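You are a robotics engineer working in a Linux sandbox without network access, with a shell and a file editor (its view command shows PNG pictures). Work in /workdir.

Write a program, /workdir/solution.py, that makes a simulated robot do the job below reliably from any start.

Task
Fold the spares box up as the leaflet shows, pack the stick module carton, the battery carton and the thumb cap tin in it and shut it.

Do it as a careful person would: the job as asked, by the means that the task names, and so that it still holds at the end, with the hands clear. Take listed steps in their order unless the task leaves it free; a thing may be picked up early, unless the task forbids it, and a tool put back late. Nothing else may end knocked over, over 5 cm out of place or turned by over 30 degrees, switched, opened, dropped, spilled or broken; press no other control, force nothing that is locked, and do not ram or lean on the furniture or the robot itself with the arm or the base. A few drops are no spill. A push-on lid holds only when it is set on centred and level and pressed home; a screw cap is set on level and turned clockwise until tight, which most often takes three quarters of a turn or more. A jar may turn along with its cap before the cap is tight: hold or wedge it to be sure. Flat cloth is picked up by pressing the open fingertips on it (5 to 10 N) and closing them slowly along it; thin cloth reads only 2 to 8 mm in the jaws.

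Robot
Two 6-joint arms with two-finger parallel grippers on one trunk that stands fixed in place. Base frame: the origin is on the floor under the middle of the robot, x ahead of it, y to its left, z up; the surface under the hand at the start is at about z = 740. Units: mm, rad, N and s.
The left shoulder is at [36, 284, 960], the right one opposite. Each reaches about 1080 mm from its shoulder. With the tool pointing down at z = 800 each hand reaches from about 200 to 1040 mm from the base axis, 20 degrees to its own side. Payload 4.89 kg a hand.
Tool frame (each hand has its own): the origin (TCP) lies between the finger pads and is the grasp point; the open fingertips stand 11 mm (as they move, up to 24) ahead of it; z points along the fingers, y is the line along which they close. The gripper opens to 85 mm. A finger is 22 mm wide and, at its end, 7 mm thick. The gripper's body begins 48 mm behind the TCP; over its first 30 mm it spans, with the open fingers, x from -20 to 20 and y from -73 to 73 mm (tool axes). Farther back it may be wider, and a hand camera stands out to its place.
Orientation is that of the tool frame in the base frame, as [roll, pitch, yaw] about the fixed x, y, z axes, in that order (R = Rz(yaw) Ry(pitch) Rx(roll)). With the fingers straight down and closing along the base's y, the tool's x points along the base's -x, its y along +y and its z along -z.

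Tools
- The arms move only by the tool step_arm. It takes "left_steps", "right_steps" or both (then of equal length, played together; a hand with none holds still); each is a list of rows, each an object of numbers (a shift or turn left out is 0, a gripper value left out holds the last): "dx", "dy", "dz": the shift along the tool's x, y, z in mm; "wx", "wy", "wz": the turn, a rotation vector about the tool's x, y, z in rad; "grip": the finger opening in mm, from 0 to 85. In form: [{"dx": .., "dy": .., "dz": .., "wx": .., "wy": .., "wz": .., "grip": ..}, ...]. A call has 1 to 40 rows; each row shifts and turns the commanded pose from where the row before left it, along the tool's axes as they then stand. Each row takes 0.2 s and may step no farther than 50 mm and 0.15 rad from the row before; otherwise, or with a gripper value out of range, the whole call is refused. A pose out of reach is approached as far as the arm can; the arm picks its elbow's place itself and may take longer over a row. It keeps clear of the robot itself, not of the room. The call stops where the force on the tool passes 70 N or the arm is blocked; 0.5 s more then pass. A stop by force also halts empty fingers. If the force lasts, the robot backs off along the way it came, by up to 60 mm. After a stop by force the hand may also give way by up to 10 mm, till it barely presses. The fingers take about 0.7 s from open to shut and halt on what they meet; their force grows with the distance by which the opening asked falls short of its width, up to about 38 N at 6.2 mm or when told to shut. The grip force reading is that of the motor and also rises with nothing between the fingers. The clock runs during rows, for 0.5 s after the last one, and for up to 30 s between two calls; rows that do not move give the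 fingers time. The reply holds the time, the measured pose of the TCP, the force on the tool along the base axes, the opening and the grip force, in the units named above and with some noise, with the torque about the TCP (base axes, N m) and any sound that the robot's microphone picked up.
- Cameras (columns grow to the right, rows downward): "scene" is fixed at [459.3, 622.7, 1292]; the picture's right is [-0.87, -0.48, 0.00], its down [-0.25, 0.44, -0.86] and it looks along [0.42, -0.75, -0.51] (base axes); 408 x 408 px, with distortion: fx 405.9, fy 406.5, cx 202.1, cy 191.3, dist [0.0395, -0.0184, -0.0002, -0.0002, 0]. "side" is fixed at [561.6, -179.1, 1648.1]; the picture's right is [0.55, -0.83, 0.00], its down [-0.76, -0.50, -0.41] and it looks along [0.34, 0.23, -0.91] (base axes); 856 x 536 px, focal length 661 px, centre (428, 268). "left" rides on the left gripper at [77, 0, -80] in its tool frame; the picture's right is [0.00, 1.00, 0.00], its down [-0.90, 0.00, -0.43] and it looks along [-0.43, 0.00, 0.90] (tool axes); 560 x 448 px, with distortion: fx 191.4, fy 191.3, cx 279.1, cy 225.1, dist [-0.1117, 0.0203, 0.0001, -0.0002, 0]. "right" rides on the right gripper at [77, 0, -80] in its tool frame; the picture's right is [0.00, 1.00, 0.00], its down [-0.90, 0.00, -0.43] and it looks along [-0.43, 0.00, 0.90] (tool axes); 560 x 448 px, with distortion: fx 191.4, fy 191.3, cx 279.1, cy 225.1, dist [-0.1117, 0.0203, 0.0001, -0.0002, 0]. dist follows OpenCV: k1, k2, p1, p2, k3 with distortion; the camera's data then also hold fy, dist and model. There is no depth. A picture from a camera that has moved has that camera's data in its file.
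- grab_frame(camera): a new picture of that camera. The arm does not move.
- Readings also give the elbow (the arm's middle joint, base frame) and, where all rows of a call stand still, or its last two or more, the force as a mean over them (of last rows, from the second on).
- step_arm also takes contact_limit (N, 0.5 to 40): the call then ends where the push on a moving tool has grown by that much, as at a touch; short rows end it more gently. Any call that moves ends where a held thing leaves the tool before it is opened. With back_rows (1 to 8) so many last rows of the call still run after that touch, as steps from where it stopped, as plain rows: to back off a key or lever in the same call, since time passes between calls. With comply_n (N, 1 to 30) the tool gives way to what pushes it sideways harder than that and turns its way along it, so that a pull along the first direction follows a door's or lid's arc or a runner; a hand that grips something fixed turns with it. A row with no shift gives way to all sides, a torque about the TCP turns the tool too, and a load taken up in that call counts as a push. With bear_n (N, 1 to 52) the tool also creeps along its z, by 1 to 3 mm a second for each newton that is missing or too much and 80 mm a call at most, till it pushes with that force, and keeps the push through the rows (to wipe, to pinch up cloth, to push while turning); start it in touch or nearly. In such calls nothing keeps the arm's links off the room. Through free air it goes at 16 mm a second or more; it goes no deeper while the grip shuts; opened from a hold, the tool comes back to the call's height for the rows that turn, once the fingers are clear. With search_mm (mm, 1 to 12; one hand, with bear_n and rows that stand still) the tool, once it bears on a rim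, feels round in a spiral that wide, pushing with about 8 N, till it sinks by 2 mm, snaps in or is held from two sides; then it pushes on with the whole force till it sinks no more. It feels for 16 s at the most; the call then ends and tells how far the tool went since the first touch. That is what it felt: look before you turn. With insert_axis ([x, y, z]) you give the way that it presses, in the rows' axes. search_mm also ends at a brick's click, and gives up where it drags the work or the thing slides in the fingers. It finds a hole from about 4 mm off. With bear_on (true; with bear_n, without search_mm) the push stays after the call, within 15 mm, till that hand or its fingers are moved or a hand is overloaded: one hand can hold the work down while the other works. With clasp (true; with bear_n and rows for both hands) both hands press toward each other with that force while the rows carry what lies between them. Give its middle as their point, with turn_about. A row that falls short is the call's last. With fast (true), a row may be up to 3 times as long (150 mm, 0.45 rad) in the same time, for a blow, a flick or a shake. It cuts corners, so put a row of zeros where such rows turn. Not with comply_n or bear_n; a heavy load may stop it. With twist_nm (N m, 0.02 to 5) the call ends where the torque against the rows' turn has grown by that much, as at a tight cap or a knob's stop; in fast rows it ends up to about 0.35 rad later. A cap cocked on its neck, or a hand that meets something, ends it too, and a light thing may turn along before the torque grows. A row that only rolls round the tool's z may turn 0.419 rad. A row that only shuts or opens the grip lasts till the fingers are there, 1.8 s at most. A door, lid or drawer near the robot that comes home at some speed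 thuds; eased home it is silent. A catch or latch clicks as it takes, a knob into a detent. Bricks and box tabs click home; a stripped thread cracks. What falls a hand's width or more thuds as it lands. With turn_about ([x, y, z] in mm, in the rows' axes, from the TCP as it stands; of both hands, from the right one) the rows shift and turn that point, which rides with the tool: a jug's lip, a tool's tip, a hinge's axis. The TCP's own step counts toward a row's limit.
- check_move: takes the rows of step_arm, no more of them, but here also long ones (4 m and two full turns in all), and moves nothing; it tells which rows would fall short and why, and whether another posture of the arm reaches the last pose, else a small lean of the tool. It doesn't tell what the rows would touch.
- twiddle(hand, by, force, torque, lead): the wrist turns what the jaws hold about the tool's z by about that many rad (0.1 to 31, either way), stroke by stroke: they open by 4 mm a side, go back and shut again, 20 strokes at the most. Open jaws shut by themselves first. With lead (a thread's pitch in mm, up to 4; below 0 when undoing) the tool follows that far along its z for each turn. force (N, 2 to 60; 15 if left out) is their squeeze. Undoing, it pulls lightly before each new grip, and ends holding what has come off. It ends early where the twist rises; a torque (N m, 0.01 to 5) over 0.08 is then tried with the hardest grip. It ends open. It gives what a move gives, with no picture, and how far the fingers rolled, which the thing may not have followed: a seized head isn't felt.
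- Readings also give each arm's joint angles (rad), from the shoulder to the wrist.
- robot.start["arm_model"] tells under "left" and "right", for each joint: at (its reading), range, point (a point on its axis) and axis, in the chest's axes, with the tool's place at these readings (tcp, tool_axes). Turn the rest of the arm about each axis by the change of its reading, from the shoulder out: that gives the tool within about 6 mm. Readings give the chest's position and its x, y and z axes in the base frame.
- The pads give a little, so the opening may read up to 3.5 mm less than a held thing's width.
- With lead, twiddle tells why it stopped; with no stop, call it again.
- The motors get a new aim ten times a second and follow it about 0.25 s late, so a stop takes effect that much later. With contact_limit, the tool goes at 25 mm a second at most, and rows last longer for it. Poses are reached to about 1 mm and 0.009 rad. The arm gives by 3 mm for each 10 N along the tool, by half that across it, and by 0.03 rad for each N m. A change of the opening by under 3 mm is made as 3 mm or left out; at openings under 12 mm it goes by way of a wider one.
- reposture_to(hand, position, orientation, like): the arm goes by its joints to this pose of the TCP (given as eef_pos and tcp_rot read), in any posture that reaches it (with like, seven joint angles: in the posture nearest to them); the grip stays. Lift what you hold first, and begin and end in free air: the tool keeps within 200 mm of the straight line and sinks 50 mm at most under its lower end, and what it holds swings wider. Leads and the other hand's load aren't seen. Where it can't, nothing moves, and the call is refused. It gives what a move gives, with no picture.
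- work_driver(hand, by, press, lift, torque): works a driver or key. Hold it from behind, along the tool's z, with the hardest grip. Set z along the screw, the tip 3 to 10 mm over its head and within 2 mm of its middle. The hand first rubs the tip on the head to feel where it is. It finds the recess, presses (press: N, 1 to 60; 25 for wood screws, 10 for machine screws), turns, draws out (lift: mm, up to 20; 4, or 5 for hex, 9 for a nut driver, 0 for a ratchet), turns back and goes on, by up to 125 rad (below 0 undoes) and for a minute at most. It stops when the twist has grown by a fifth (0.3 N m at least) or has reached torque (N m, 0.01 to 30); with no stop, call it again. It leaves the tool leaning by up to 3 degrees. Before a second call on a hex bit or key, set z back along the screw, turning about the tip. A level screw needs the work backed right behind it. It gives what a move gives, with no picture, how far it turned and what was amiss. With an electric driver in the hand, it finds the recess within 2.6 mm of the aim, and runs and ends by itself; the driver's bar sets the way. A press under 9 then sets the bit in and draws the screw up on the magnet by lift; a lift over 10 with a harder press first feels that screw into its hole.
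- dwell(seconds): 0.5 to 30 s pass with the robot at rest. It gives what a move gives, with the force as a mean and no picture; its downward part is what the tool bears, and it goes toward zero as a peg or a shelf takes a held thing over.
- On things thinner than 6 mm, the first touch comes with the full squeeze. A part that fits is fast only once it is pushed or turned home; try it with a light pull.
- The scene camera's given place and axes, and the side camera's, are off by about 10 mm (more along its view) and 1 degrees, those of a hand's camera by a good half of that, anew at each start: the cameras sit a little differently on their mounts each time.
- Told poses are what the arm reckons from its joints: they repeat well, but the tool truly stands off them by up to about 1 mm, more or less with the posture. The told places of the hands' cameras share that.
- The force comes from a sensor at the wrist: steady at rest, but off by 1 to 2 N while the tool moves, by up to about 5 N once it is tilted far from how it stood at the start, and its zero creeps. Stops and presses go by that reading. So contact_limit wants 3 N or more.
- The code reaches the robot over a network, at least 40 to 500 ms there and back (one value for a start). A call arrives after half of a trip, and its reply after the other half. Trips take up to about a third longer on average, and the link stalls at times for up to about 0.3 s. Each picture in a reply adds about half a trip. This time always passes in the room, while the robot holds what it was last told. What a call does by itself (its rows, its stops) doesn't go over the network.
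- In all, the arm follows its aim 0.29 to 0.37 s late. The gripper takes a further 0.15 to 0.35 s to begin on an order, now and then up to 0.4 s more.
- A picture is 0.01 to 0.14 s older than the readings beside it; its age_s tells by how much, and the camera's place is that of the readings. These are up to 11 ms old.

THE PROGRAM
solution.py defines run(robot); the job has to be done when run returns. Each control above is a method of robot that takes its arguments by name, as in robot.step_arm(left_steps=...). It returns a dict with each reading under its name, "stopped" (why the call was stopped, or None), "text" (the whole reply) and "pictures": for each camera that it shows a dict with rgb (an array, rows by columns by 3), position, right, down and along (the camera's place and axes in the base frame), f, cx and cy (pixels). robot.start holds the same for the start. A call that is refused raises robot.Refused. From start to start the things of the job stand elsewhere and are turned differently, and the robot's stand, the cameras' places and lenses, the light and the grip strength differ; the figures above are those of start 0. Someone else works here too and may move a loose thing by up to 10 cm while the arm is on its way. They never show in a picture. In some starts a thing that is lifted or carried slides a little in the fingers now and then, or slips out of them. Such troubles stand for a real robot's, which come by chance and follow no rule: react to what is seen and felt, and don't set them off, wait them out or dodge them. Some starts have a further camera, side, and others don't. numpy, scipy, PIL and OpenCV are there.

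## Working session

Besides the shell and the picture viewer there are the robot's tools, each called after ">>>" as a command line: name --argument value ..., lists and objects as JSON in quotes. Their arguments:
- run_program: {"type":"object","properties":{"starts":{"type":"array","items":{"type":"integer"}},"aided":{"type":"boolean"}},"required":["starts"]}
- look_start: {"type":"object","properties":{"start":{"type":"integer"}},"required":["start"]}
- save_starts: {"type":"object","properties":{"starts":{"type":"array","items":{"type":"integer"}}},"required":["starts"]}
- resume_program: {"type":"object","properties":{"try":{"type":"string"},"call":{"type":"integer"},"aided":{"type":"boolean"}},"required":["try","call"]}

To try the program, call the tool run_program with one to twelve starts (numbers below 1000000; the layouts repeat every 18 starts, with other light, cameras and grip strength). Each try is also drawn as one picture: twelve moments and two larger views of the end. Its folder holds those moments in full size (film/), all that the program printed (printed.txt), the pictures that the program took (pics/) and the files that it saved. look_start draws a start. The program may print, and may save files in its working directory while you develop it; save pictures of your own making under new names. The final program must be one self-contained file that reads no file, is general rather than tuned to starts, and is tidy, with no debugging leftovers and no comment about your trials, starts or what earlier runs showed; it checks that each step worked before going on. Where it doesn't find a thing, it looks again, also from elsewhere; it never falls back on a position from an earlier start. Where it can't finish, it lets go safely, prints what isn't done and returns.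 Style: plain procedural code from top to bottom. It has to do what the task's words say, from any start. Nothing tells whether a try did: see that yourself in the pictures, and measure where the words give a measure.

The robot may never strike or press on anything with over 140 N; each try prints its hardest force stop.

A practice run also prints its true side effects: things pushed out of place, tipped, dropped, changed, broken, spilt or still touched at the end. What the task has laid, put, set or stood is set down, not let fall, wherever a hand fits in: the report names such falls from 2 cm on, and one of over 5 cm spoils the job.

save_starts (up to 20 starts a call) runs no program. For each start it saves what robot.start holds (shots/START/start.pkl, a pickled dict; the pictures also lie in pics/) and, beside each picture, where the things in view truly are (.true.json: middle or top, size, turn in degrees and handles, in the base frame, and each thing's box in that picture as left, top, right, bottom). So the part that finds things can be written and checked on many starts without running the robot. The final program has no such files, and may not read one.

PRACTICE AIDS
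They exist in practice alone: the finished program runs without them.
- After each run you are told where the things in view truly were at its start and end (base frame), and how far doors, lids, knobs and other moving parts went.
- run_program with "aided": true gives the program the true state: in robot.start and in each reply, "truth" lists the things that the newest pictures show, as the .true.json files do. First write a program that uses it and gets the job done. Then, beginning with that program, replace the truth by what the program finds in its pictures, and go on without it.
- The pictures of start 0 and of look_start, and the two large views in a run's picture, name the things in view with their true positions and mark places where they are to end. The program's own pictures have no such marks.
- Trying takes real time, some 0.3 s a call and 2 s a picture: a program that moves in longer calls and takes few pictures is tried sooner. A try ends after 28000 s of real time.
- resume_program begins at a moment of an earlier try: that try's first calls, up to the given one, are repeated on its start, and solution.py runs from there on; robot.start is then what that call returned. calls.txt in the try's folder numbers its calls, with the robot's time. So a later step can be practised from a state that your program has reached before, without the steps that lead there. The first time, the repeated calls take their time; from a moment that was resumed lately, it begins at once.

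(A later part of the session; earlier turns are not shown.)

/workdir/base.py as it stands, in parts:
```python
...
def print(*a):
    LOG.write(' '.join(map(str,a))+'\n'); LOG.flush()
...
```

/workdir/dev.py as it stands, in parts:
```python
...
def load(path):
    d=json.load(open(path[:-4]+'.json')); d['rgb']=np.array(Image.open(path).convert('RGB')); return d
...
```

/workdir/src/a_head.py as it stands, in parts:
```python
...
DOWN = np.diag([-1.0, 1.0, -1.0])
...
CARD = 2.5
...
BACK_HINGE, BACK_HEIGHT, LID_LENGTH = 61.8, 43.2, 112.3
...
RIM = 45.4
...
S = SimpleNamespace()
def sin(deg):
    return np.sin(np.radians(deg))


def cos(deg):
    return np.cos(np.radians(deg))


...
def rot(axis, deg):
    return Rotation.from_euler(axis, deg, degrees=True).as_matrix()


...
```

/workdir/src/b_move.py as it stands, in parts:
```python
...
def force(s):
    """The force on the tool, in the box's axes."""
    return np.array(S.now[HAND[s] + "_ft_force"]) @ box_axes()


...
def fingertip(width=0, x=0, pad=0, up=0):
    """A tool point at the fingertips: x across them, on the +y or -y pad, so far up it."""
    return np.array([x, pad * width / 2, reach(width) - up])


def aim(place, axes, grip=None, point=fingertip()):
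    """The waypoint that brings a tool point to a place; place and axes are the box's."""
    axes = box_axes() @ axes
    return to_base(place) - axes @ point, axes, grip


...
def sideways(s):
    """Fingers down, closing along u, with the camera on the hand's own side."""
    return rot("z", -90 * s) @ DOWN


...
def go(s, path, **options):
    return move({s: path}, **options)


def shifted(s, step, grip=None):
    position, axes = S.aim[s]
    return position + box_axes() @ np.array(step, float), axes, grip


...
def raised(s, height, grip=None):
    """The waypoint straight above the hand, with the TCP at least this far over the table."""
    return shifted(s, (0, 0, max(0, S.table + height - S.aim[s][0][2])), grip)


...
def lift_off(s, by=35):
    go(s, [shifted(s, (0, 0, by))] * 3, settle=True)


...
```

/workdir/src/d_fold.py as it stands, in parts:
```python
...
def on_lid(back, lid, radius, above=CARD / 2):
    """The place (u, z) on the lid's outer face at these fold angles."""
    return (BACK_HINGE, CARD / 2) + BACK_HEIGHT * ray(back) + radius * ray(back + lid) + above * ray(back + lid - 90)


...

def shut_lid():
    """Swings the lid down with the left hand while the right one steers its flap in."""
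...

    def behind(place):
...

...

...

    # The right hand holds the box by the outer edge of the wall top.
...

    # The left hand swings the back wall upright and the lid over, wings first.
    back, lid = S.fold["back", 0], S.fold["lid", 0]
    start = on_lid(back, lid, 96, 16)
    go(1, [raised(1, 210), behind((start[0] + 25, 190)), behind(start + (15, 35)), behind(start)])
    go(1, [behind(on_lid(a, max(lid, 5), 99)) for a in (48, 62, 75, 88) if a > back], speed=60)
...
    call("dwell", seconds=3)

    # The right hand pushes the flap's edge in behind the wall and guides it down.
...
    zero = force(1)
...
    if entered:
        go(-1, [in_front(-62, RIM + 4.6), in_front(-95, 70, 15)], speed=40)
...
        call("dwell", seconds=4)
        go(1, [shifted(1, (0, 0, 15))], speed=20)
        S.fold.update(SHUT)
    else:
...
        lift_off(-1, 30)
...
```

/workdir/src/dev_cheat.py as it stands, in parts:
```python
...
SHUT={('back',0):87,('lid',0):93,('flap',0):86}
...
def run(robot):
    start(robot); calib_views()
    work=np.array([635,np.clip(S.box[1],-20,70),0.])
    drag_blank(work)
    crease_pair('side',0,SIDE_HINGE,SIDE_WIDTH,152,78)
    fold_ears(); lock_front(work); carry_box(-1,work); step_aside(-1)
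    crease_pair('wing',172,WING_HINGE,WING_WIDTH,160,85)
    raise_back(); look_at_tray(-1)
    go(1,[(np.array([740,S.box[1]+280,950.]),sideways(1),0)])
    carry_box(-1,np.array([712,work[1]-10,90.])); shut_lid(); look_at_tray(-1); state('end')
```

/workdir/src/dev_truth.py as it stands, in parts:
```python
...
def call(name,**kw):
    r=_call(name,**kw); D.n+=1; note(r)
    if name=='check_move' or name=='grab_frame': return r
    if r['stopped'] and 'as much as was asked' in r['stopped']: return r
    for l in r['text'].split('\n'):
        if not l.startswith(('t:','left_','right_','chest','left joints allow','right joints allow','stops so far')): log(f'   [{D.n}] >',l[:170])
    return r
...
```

```bash
cd /workdir; python3 - <<'E'
p='src/d_fold.py'; s=open(p).read()
old=s[s.index("def shut_lid():"):]
new='''def shut_lid():
    """Swings the lid down with the left hand while the right one steers its flap in."""
    lean, width = 34, 66
    axes, pad = rot("y", lean) @ sideways(1), fingertip(width, pad=-1)

    def behind(place):
        return aim((place[0], 0, place[1]), axes, width, pad - (0, 7, 0))

    def astride(ajar):
        """One finger is on the lid, the other one behind the back wall."""
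        ahead = width * cos(lean) - 3.5
        return aim((BACK_HINGE - ahead, 0, BACK_HEIGHT + CARD + ahead * sin(ajar) / cos(ajar)), axes, width, pad)

    def in_front(u, z, tilt=0, x=-11):
        return aim((u, 0, z), rot("y", -tilt) @ DOWN, 0, fingertip(x=x))

    # The right hand holds the box by the outer edge of the wall top.
    hold = [in_front(-64, RIM + 3.6, 30, -4)] + [in_front(-61.8, RIM - 5.4, 30, -4)] * 3
    go(-1, [raised(-1, 110, 0), in_front(-90, 85, 30, -4), hold[0]])
    go(-1, hold, speed=25)

    # The left hand swings the back wall upright and the lid over, wings first.
    back, lid = S.fold["back", 0], S.fold["lid", 0]
    start = on_lid(back, lid, 96, 16)
    go(1, [raised(1, 210), behind((start[0] + 25, 190)), behind(start + (15, 35)), behind(start)])
    go(1, [behind(on_lid(a, max(lid, 5), 99)) for a in (48, 62, 75, 88) if a > back], speed=60)
    go(1, [behind(on_lid(89, a, r)) for a, r in ((12, 96), (25, 88), (35, 80), (46, 72), (56, 64)) if a > lid]
       + [astride(26), astride(20)], speed=40)
    call("dwell", seconds=3)

    # The right hand pushes the flap's edge in behind the wall and guides it down.
    go(-1, [in_front(-63, RIM + 5.6, 30), in_front(-72, RIM + 4.6, 22), in_front(-80, RIM + 2.6)], speed=40)
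    go(-1, [in_front(u, RIM + 2.6) for u in (-70, -64, -57, -50, -50)], speed=15)
    zero = force(1)
    go(1, [astride(ajar) for ajar in (16, 11, 6, 6)], speed=15)
    entered = (force(1) - zero)[2] < 7
    if entered:
        go(-1, [in_front(-62, RIM + 4.6), in_front(-95, 70, 15)], speed=40)
        go(1, [shifted(1, (6, 0, 5)), shifted(1, (10, 0, 45))], speed=40)
        go(1, [aim((-20, 0, RIM + 30), sideways(1), 0)] * 3)
        go(1, [aim((-20, 0, RIM - 1), sideways(1), 0)] * 2, speed=20)
        call("dwell", seconds=4)
        go(1, [shifted(1, (0, 0, 15))], speed=20)
        S.fold.update(SHUT)
    else:
        go(1, [astride(22)], speed=20)
        go(-1, [in_front(-80, RIM + 2.6), in_front(-72, RIM + 4.6, 22)] + hold, speed=40)
        go(1, [behind(on_lid(*pose)) for pose in ((89, 56, 64), (85, 46, 80), (45, 40, 99))], speed=60)
        S.fold.update({("back", 0): 50, ("lid", 0): 42})
        lift_off(-1, 30)
    go(1, [shifted(1, (50, 0, 40)), aim((190, 0, 170), sideways(1), 0)])


'''
s=s.replace(old,new); open(p,'w').write(s)
E
./mk a_head b_move d_fold dev_truth dev_cheat dev_r
```

```text
(no output)
```

>>> resume_program --try "048_start2" --call 255 --aided true

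```text
start 2: the program ran to its end; ended at 596 s after 50 calls; force stops 0; side effects: none; picture: runs/050_start2/film.png
truly, at the start (base frame, mm): spares box middle [746.0, 30.0, 741.0], turned -118.0 degrees; stick module carton middle [922.0, 202.0, 750.0], turned -79.0 degrees; spares box inside top [748.0, 29.0, 743.0], turned -118.0 degrees; battery carton middle [1002.0, 161.0, 749.0], turned -62.0 degrees; thumb cap tin middle [1005.0, -153.0, 750.0], turned -72.0 degrees; spares box right back ear middle [769.0, -104.0, 741.0], turned to 0.0 degrees (shut 90.0, open 0.0); spares box right side middle [696.0, -66.0, 741.0], turned to 0.0 degrees (shut 90.0, open 0.0); spares box right lid wing middle [846.0, -133.0, 741.0], turned to 0.0 degrees (shut 90.0, open 0.0); polishing cloth middle [883.0, -466.0, 762.0], its own corners [[820.0, -409.0, 746.0], [797.0, -496.0, 743.0], [939.0, -435.0, 745.0], [926.0, -403.0, 748.0]], 26% lying open; spares box right front ear middle [620.0, -26.0, 741.0], turned to -0.0 degrees (shut 90.0, open 0.0); spares box left front ear middle [721.0, 165.0, 741.0], turned to -0.0 degrees (shut 90.0, open 0.0); spares box inner wall middle [629.0, 91.0, 741.0], turned to -0.0 degrees (shut 90.0, open 0.0); spares box wall top middle [650.0, 80.0, 741.0], turned to -0.0 degrees (shut 90.0, open 0.0); blue lead middle [808.0, 414.0, 742.0]; spares box front wall middle [672.0, 68.0, 741.0], turned to -0.0 degrees (shut 90.0, open 0.0); spares box back wall middle [820.0, -9.0, 741.0], turned to -0.0 degrees (shut 90.0, open 0.0)
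truly, at the end (base frame, mm): spares box middle [714.0, 14.0, 741.0], turned 0.0 degrees; stick module carton middle [922.0, 202.0, 750.0], turned -79.0 degrees; battery carton middle [1002.0, 161.0, 749.0], turned -62.0 degrees; thumb cap tin middle [1005.0, -153.0, 750.0], turned -72.0 degrees; spares box wall top middle [715.0, -45.0, 784.0], turned to 92.8 degrees (shut 90.0, open 0.0); spares box front wall middle [715.0, -48.0, 763.0], turned to 89.3 degrees (shut 90.0, open 0.0); spares box inner wall middle [715.0, -41.0, 763.0], turned to 86.2 degrees (shut 90.0, open 0.0); spares box lid flap middle [715.0, -36.0, 763.0], turned to 84.5 degrees (shut 90.0, open 0.0); spares box lid middle [714.0, 21.0, 782.0], turned to 95.0 degrees (shut 90.0, open 0.0); spares box left lid wing middle [635.0, 18.0, 767.0], turned to 99.2 degrees (shut 90.0, open 0.0); spares box left side middle [628.0, 13.0, 763.0], turned to 89.6 degrees (shut 90.0, open 0.0); spares box right lid wing middle [794.0, 19.0, 766.0], turned to 97.7 degrees (shut 90.0, open 0.0); spares box right side middle [801.0, 14.0, 763.0], turned to 90.5 degrees (shut 90.0, open 0.0); spares box back wall middle [714.0, 76.0, 763.0], turned to 87.3 degrees (shut 90.0, open 0.0); spares box left back ear middle [652.0, 72.0, 763.0], turned to 89.3 degrees (shut 90.0, open 0.0); blue lead middle [808.0, 414.0, 742.0]
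truly, parts that move: spares box right back ear turns from 90 (shut) to 0 (open) degrees: 0 at the start, 0 to 90.1 on the way, 89.4 at the end; spares box right side turns from 90 (shut) to 0 (open) degrees: 0 at the start, 0 to 90.5 on the way, 90.5 at the end; spares box right lid wing turns from 90 (shut) to 0 (open) degrees: 0 at the start, 0 to 97.7 on the way, 97.7 at the end; spares box right front ear turns from 90 (shut) to 0 (open) degrees: -0 at the start, -0 to -0 on the way, -0 at the end; spares box left front ear turns from 90 (shut) to 0 (open) degrees: -0 at the start, -0 to -0 on the way, -0 at the end; spares box inner wall turns from 90 (shut) to 0 (open) degrees: -0 at the start, -0 to 86.2 on the way, 86.2 at the end; spares box wall top turns from 90 (shut) to 0 (open) degrees: -0 at the start, -0 to 93.2 on the way, 92.8 at the end; spares box front wall turns from 90 (shut) to 0 (open) degrees: -0 at the start, -0 to 90.6 on the way, 89.3 at the end
```

```bash
cd /workdir && ./L4 | sed 's/[LR]w=[0-9]* //g' | tail -n +6
```

```text
[6] . [712.6,18.4,90.4]/0 bw=36 tk=50 |l [292,-31,210] F[0,-1,0] |r [-77,0,64] F[-2,3,13]
[7] . [712.6,18.4,90.4]/0 bw=36 tk=50 |l [292,-31,210] F[0,0,0] |r [-77,0,64] F[-2,2,13]
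[8] . [712.6,18.4,90.4]/0 bw=36 tk=50 |l [292,-31,210] F[0,-1,0] |r [-77,0,64] F[-2,3,13]
[9] . [712.6,18.4,90.4]/0 bw=36 tk=50 |l [252,1,182] F[1,-1,0] w66.9 |r [-77,0,64] F[-2,2,12]
[10] . [712.7,18.7,90.3]/0 tk=50 |l [242,0,96] F[0,0,0] w66.9 |r [-77,0,64] F[-2,2,13]
[11] . [712.6,18.6,90.4]/0 bw=36 tk=50 |l [227,0,62] F[1,0,1] w66.9 |r [-77,0,64] F[-2,2,13]
[12] . [712.8,18.6,90.2]/0 bw=52 lid=2 tk=50 |l [195,1,103] F[0,-1,0] w66.9 |r [-77,0,64] F[-2,1,12]
[13] . [712.8,18.6,90.2]/1 bw=63 lid=4 tk=50 |l [165,1,122] F[1,-1,0] w66.4 |r [-77,0,64] F[-3,2,12]
[14] . [712.8,18.6,90.2]/1 bw=74 lid=6 tk=50 |l [134,1,132] F[2,1,0] w66.9 |r [-77,0,64] F[-2,2,12]
[15] . [712.8,18.6,90.2]/1 bw=86 lid=7 tk=50 |l [102,1,135] F[2,0,0] w66.9 |r [-77,-1,64] F[-2,1,12]
[16] . [712.8,18.6,90.2]/0 bw=91 lid=9 tk=50 |l [89,1,130] F[1,0,1] w66.9 |r [-77,-1,64] F[-2,1,12]
[17] . [712.9,18.7,90.1]/0 bw=91 lid=22 tk=50 |l [72,1,117] F[2,-1,1] w66.9 |r [-77,-1,64] F[-2,2,12]
[18] . [712.9,18.7,90.1]/0 bw=91 lid=32 tk=50 |l [62,0,103] F[1,-2,2] w66.9 |r [-77,-1,64] F[-2,1,12]
[19] . [712.8,18.5,90.2]/0 bw=91 lid=43 tk=50 |l [56,1,88] F[2,-1,2] w66.9 |r [-77,-1,64] F[-2,1,12]
[20] . [712.8,18.5,90.2]/0 bw=91 lid=53 tk=50 |l [54,1,74] F[0,0,3] w67.2 |r [-77,-1,64] F[-2,1,12]
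[21] . [712.8,18.5,90.2]/0 bw=91 lid=63 tk=50 |l [49,1,66] F[2,0,1] w66.9 |r [-77,-1,64] F[-2,1,11]
[22] . [713.1,18.7,89.9]/0 bw=90 lid=67 tk=46 |l [49,1,62] F[2,1,7] w67.5 |r [-78,-1,64] F[-3,1,12]
[24] . [713.1,18.7,89.9]/0 bw=89 lid=70 tk=41 |l [48,1,60] F[1,-1,3] w67.2 |r [-84,0,65] F[0,0,0]
[25] . [713.1,19.0,90.0]/0 bw=89 lid=71 tk=41 |l [48,1,59] F[0,-1,2] w67.2 |r [-91,1,67] F[0,0,0]
[26] . [713.1,19.0,90.0]/0 bw=89 lid=71 tk=41 |l [49,1,59] F[0,-1,2] w66.9 |r [-90,1,71] F[0,0,0]
[27] . [713.1,19.0,90.0]/0 bw=86 lid=71 tk=52 |l [50,0,61] F[4,1,6] w67.5 |r [-82,0,71] F[-4,-1,0]
[28] . [713.3,19.4,90.4]/1 bw=84 lid=73 tk=59 |l [50,0,63] F[4,1,8] w68.3 |r [-76,0,70] F[-5,-1,0]
[29] . [713.6,20.6,90.4]/3 bw=85 lid=74 tk=69 |l [51,0,63] F[8,1,10] w67.5 |r [-70,0,70] F[-6,-1,0]
   [30] > stopped in row 3 (left hand): the held thing left the tool; the commanded pose is now the measured one
[31] . [713.6,20.6,90.4]/0 bw=84 lid=73 tk=90 |l [51,0,62] F[4,0,3] w67.5 |r [-62,0,71] F[-3,-1,0]
[31] . [713.6,20.6,90.4]/0 bw=84 lid=73 tk=90 |l [51,0,62] F[4,0,3] w67.5 |r [-62,0,71] F[-3,-1,0]
[32] . [713.6,20.6,90.4]/0 bw=84 lid=73 tk=90 |l [51,0,62] F[4,0,3] w67.2 |r [-61,0,71] F[-3,-1,0]
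[33] . [714.1,20.0,90.0]/0 bw=86 lid=73 tk=95 |l [48,0,59] F[5,0,8] w68.3 |r [-61,0,70] F[-3,-1,-1]
[34] . [714.3,19.6,90.4]/0 bw=87 lid=80 tk=93 |l [48,0,53] F[4,1,6] w68.0 |r [-61,0,71] F[-2,0,0]
[35] . [714.6,19.4,90.4]/0 bw=86 lid=85 tk=91 |l [47,-1,49] F[3,0,6] w68.0 |r [-61,0,71] F[-1,0,0]
   [36] > stopped in row 1 (left hand): the held thing left the tool; the commanded pose is now the measured one
[37] . [714.6,19.2,90.5]/0 bw=86 lid=87 tk=90 |l [48,-1,48] F[3,-2,4] w66.9 |r [-61,0,71] F[-1,0,0]
[37] . [714.6,19.2,90.5]/0 bw=86 lid=87 tk=90 |l [48,-1,48] F[3,-2,4] w66.9 |r [-61,0,71] F[-1,0,0]
[38] . [714.1,13.5,90.2]/0 bw=87 lid=88 tk=90 |l [47,0,46] F[1,-1,2] w66.1 |r [-73,-1,73] F[1,0,-1]
[39] . [714.3,13.4,90.4]/0 bw=87 lid=88 tk=90 |l [47,0,46] F[1,-1,1] w66.1 |r [-111,0,90] F[0,0,0]
[40] . [714.3,13.4,90.4]/0 bw=86 lid=88 tk=90 |l [53,0,52] F[0,0,0] w65.5 |r [-111,0,90] F[0,0,0]
[41] . [714.3,13.4,90.4]/0 bw=86 lid=88 tk=90 |l [57,0,91] F[1,0,0] w65.5 |r [-111,0,90] F[0,-1,0]
[42] . [714.4,13.4,90.4]/0 bw=86 lid=88 tk=90 |l [-20,0,98] F[0,0,0] |r [-111,0,90] F[0,-1,0]
[43] . [714.4,13.4,90.4]/0 bw=86 lid=88 tk=90 |l [-21,0,98] F[0,-1,0] |r [-111,0,90] F[0,0,0]
[44] . [714.4,13.4,90.4]/0 bw=86 lid=88 tk=90 |l [-21,0,98] F[0,-1,0] |r [-111,0,90] F[0,-1,0]
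[45] . [714.4,13.6,90.4]/0 bw=87 lid=95 tk=84 |l [-20,0,67] F[0,0,1] |r [-111,0,90] F[-1,-1,0]
[46] . [714.4,13.6,90.4]/0 bw=87 lid=95 tk=84 |l [-20,0,67] F[0,0,0] |r [-111,0,90] F[0,0,0]
[48] . [714.4,13.6,90.4]/0 bw=87 lid=95 tk=84 |l [-20,0,82] F[0,0,0] |r [-111,0,90] F[0,0,0]
[49] . [714.3,13.6,90.4]/0 bw=87 lid=95 tk=84 |l [30,0,122] F[0,-1,0] |r [-111,0,90] F[0,0,0]
[50] . [714.4,13.6,90.4]/0 bw=87 lid=95 tk=84 |l [190,0,194] F[0,0,0] |r [-111,0,90] F[0,0,0]
[50] shut_lid[] [714.4,13.6,90.4]/0 bw=87 lid=95 tk=84 |l [190,0,194] F[0,0,0] |r [-111,0,90] F[0,0,0]
```

```bash
cd /workdir; python3 - <<'E'
p='src/d_fold.py'; s=open(p).read()
s=s.replace("+ [astride(26), astride(20)], speed=40)","+ [astride(28), astride(24)], speed=40)")
s=s.replace("for ajar in (16, 11, 6, 6)]","for ajar in (18, 12, 6, 6)]")
s=s.replace("go(1, [astride(22)], speed=20)","go(1, [astride(25)], speed=20)")
s=s.replace("aim((-20, 0, RIM - 1), sideways(1), 0)","aim((-20, 0, RIM + 0.5), sideways(1), 0)")
open(p,'w').write(s)
p='src/dev_cheat.py'; s=open(p).read()
s=s.replace("SIDE_WIDTH,152,78","SIDE_WIDTH,143,78").replace("WING_WIDTH,160,85","WING_WIDTH,143,84")
open(p,'w').write(s)
import pickle,glob,numpy as np
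from PIL import Image
fs=['runs/046_start2/look_0003.pkl','runs/046_start2/look_0020.pkl','runs/046_start2/look_0058.pkl','runs/046_start2/look_0127.pkl']+sorted(glob.glob('runs/048*/look*.pkl'))
print(fs)
sel=[fs[i] for i in (0,1,2,3,4,6,10,13,14)]
im=np.vstack([np.hstack([pickle.load(open(f,'rb'))['pic']['rgb'] for f in sel[i:i+3]]) for i in (0,3,6)])
Image.fromarray(im).save('v/looks1.png')
r=pickle.load(open(fs[0],'rb')); print({k:v for k,v in r['pic'].items() if k!='rgb'}, r['T'])
E
```

```text
['runs/046_start2/look_0003.pkl', 'runs/046_start2/look_0020.pkl', 'runs/046_start2/look_0058.pkl', 'runs/046_start2/look_0127.pkl', 'runs/048_start2/look_0007.pkl', 'runs/048_start2/look_0012.pkl', 'runs/048_start2/look_0028.pkl', 'runs/048_start2/look_0035.pkl', 'runs/048_start2/look_0050.pkl', 'runs/048_start2/look_0057.pkl', 'runs/048_start2/look_0083.pkl', 'runs/048_start2/look_0085.pkl', 'runs/048_start2/look_0093.pkl', 'runs/048_start2/look_0109.pkl']Traceback (most recent call last):
  File "<stdin>", line 14, in <module>
IndexError: list index out of range
```

View /workdir/v/looks1.png

```text
The path /workdir/v/looks1.png does not exist. Please provide a valid path.
```

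```bash
cd /workdir && python3 - <<'E'
import pickle,glob,numpy as np
from PIL import Image
fs=['runs/046_start2/look_0003.pkl','runs/046_start2/look_0020.pkl','runs/046_start2/look_0058.pkl','runs/046_start2/look_0127.pkl']+sorted(glob.glob('runs/048*/look*.pkl'))
sel=[fs[i] for i in (0,1,2,3,4,6,9,10,12)]
im=np.vstack([np.hstack([pickle.load(open(f,'rb'))['pic']['rgb'] for f in sel[i:i+3]]) for i in (0,3,6)])
Image.fromarray(im).save('v/looks1.png')
r=pickle.load(open(fs[0],'rb')); print({k:v for k,v in r['pic'].items() if k!='rgb'}, r['T'])
E
```

```text
{'position': array([740.9,  17.7, 996.1]), 'right': array([ 1.5e-03,  1.0e+00, -7.0e-04]), 'down': array([ 0.9025, -0.001 ,  0.4307]), 'along': array([ 0.4307, -0.0013, -0.9025]), 'f': 191.4, 'cx': 279.1, 'cy': 225.1, 'fy': 191.3, 'dist': array([-1.117e-01,  2.030e-02,  1.000e-04, -2.000e-04,  0.000e+00]), 'model': 'radial', 'age_s': 0.115} {'stick module carton': {'name': 'stick module carton', 'centre': [922.0, 202.0, 750.0], 'size': [50.0, 42.0, 20.0], 'yaw': -79.0, 'tilt': 0, 'foot_top_z': [740.0, 760.0]}, 'battery carton': {'name': 'battery carton', 'centre': [1002.0, 161.0, 749.0], 'size': [56.0, 36.0, 18.0], 'yaw': -62.0, 'tilt': 0, 'foot_top_z': [740.0, 758.0]}, 'thumb cap tin': {'name': 'thumb cap tin', 'centre': [1005.0, -153.0, 750.0], 'size': [48.0, 48.0, 20.0], 'yaw': -72.0, 'tilt': 0, 'foot_top_z': [740.0, 760.0]}}
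```

View /workdir/v/looks1.png

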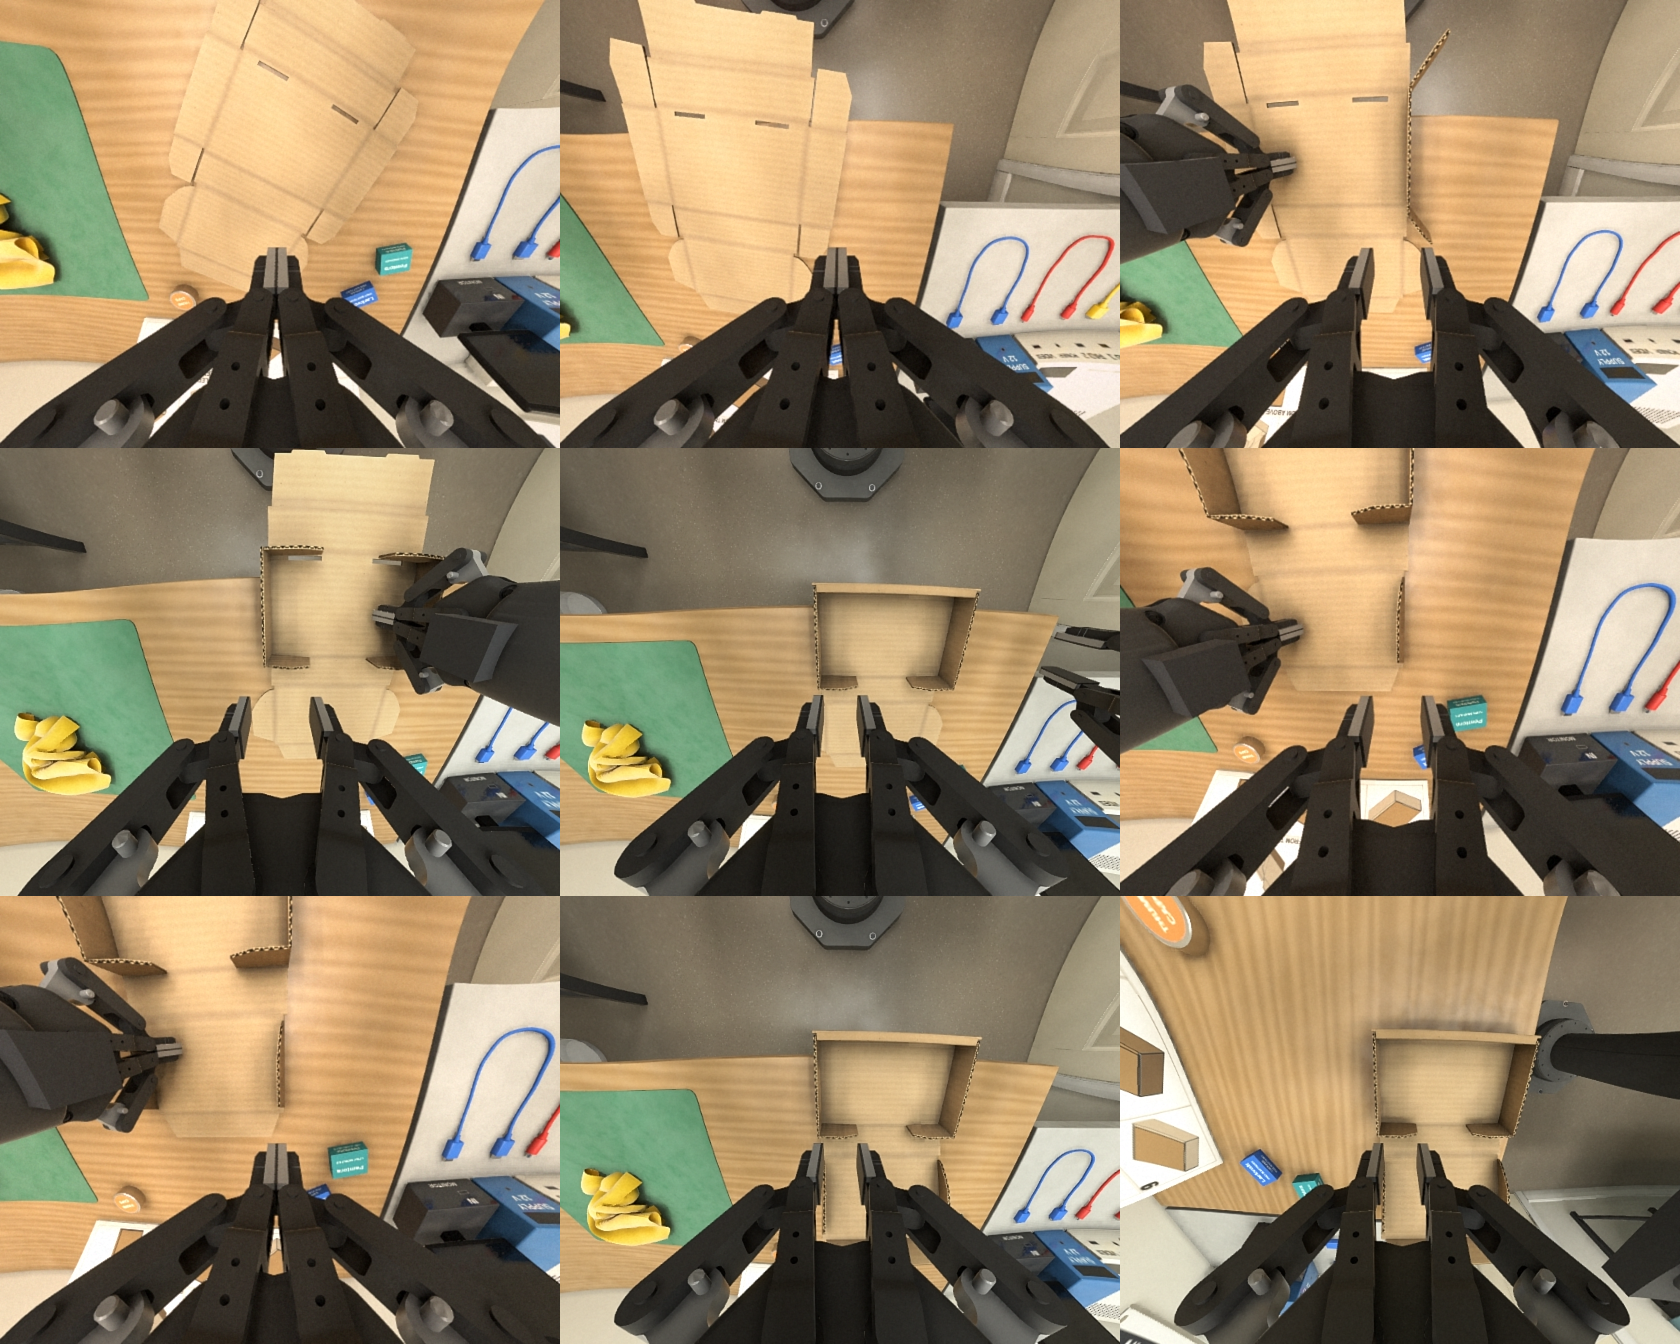

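```bash
cd /workdir && ls shots/0 shots/0/pics && python3 - <<'E'
import pickle,glob,numpy as np,cv2
from PIL import Image
ims=[]
for n in (0,3,5,7,9,11,13,16,17):
    st=pickle.load(open(f'shots/{n}/start.pkl','rb')); ims.append(st['pictures']['left']['rgb'][20:340,60:480])
Image.fromarray(np.vstack([np.hstack(ims[i:i+3]) for i in (0,3,6)])).save('v/a.png')
a=pickle.load(open('runs/046_start2/look_0127.pkl','rb'))['pic']['rgb'][60:300,230:450]
b=pickle.load(open('runs/046_start2/look_0003.pkl','rb'))['pic']['rgb'][10:250,210:430]
Image.fromarray(cv2.resize(np.hstack([a,b]),None,fx=3.5,fy=3.5,interpolation=cv2.INTER_CUBIC)).save('v/b.png')
E
```

```text
shots/0:
pics
start.pkl

shots/0/pics:
000_left.json
000_left.png
000_left.true.json
000_right.json
000_right.png
000_right.true.json
000_scene.json
000_scene.png
000_scene.true.json
000_side.json
000_side.png
000_side.true.json
```

View /workdir/v/a.png

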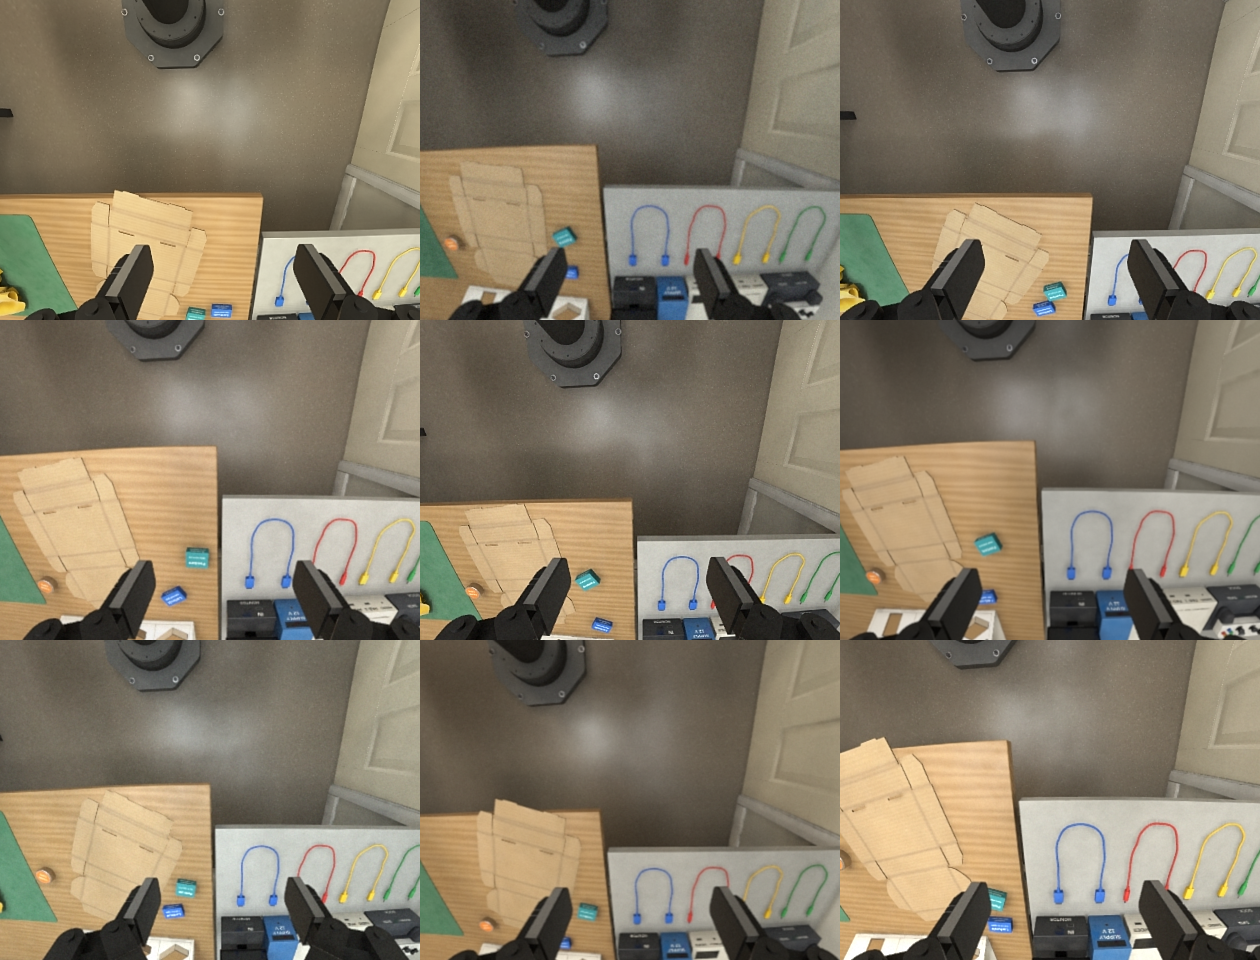

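View /workdir/v/b.png

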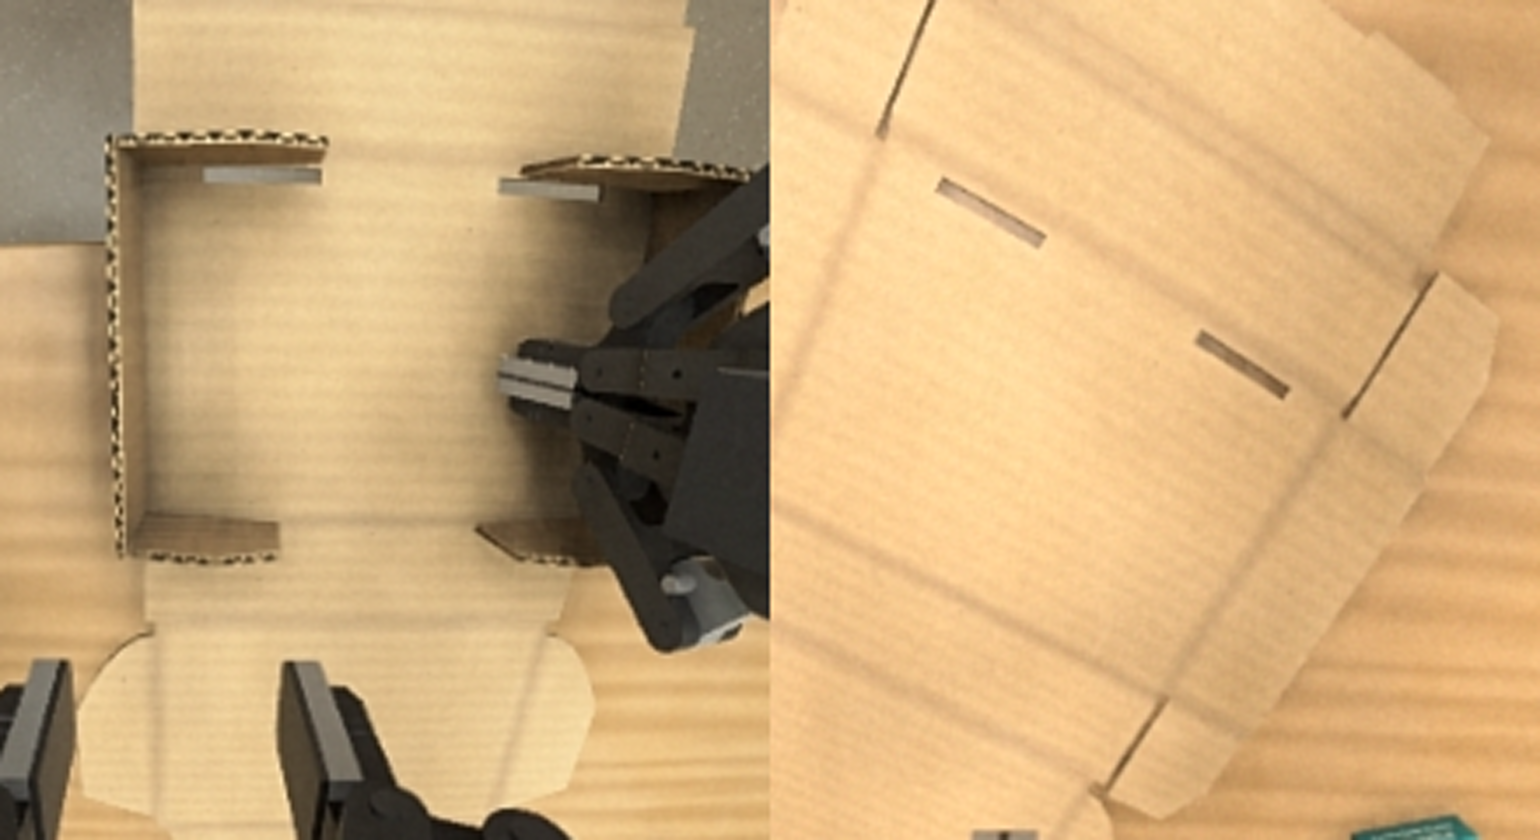

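```bash
cd /workdir && grep -n "check_move" *.py | head -3; grep -rh "short by\|check_move\|would" runs/00*/printed.txt runs/01*/log.txt 2>/dev/null | cut -c1-330 | head -5; python3 - <<'E'
import json
for n in range(18):
    T={}
    import glob
    for f in glob.glob(f'shots/{n}/pics/*.true.json'):
        d=json.load(open(f)); d=d if isinstance(d,list) else d.get('things',d)
        for t in d: T[t['name']]=t
    print(n,*[(k[:5],[int(x) for x in T[k]['centre'][:2]],int(T[k]['yaw'])) for k in ('spares box','stick module carton','battery carton','thumb cap tin') if k in T])
E
```

```text
solution.py:672:    if name=='check_move' or name=='grab_frame': return r
left hand out of reach, approached as far as the arm can: row 1 (row 1: joint 3 at its end (1 is at the shoulder); short by 14.0 mm and 0.017 rad)
{'stopped': None, 'text': 'left hand would fall short: row 1 (row 1: joint 3 at its end (1 is at the shoulder); short by 98.0 mm and 0.0 rad; no clear posture reaches the last pose from here)', 'left hand would fall short': 'row 1 (row 1: joint 3 at its end (1 is at the shoulder); short by 98.0 mm and 0.0 rad; no clear posture r
   > left hand out of reach, approached as far as the arm can: row 6 (row 6: joint 3 at its end (1 is at the shoulder); short by 10.0 mm and 0.017 rad)
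   > left hand out of reach, approached as far as the arm can: row 2 (row 2: the arm would meet the other arm; short by 3.0 mm and 0.07 rad)
   > left hand out of reach, approached as far as the arm can: row 1 (row 1: the arm would meet the other arm; short by 5.0 mm and 0.087 rad)
0 ('spare', [751, 23], -108) ('stick', [963, 133], -105) ('batte', [943, 207], -95) ('thumb', [1022, -175], -63)
1 ('spare', [764, -20], -92) ('stick', [816, 216], -77) ('batte', [999, 230], -58) ('thumb', [888, -188], -87)
2 ('spare', [746, 30], -118) ('stick', [922, 202], -79) ('batte', [1002, 161], -62) ('thumb', [1005, -153], -72)
3 ('spare', [789, 7], -98) ('stick', [833, 188], -65) ('batte', [960, 176], -92) ('thumb', [866, -169], -83)
4 ('spare', [757, 9], -80) ('stick', [860, 244], -80) ('batte', [962, 196], -101) ('thumb', [841, -174], -78)
5 ('spare', [783, 36], -120) ('stick', [868, 209], -69) ('batte', [941, 177], -69) ('thumb', [930, -170], -90)
6 ('spare', [767, 40], -94) ('stick', [768, 233], -97) ('batte', [1019, 203], -86) ('thumb', [939, -161], -85)
7 ('spare', [774, -35], -82) ('stick', [837, 244], -94) ('batte', [959, 176], -59) ('thumb', [937, -183], -109)
8 ('spare', [785, 26], -104) ('stick', [785, 231], -65) ('batte', [941, 164], -102) ('thumb', [905, -186], -83)
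9 ('spare', [760, -23], -85) ('stick', [811, 168], -59) ('batte', [1000, 187], -115) ('thumb', [866, -190], -93)
10 ('spare', [765, 54], -90) ('stick', [871, 221], -94) ('batte', [932, 238], -82) ('thumb', [955, -141], -81)
11 ('spare', [782, -45], -81) ('stick', [826, 170], -69) ('batte', [1000, 131], -81) ('thumb', [938, -192], -94)
12 ('spare', [761, -21], -69) ('stick', [781, 205], -108) ('batte', [962, 204], -66) ('thumb', [889, -180], -58)
13 ('spare', [777, 62], -118) ('stick', [864, 220], -101) ('batte', [950, 176], -82) ('thumb', [829, -181], -114)
14 ('spare', [744, 28], -109) ('stick', [880, 191], -109) ('batte', [1019, 151], -121) ('thumb', [1021, -101], -91)
15 ('spare', [757, 30], -75) ('stick', [772, 221], -65) ('batte', [1007, 192], -71) ('thumb', [916, -128], -71)
16 ('spare', [734, 189], -108) ('stick', [883, 330], -106) ('batte', [1022, 226], -92) ('thumb', [951, -4], -83)
17 ('spare', [747, 30], -79) ('stick', [919, 222], -109) ('batte', [1002, 224], -93) ('thumb', [815, -136], -74)
```

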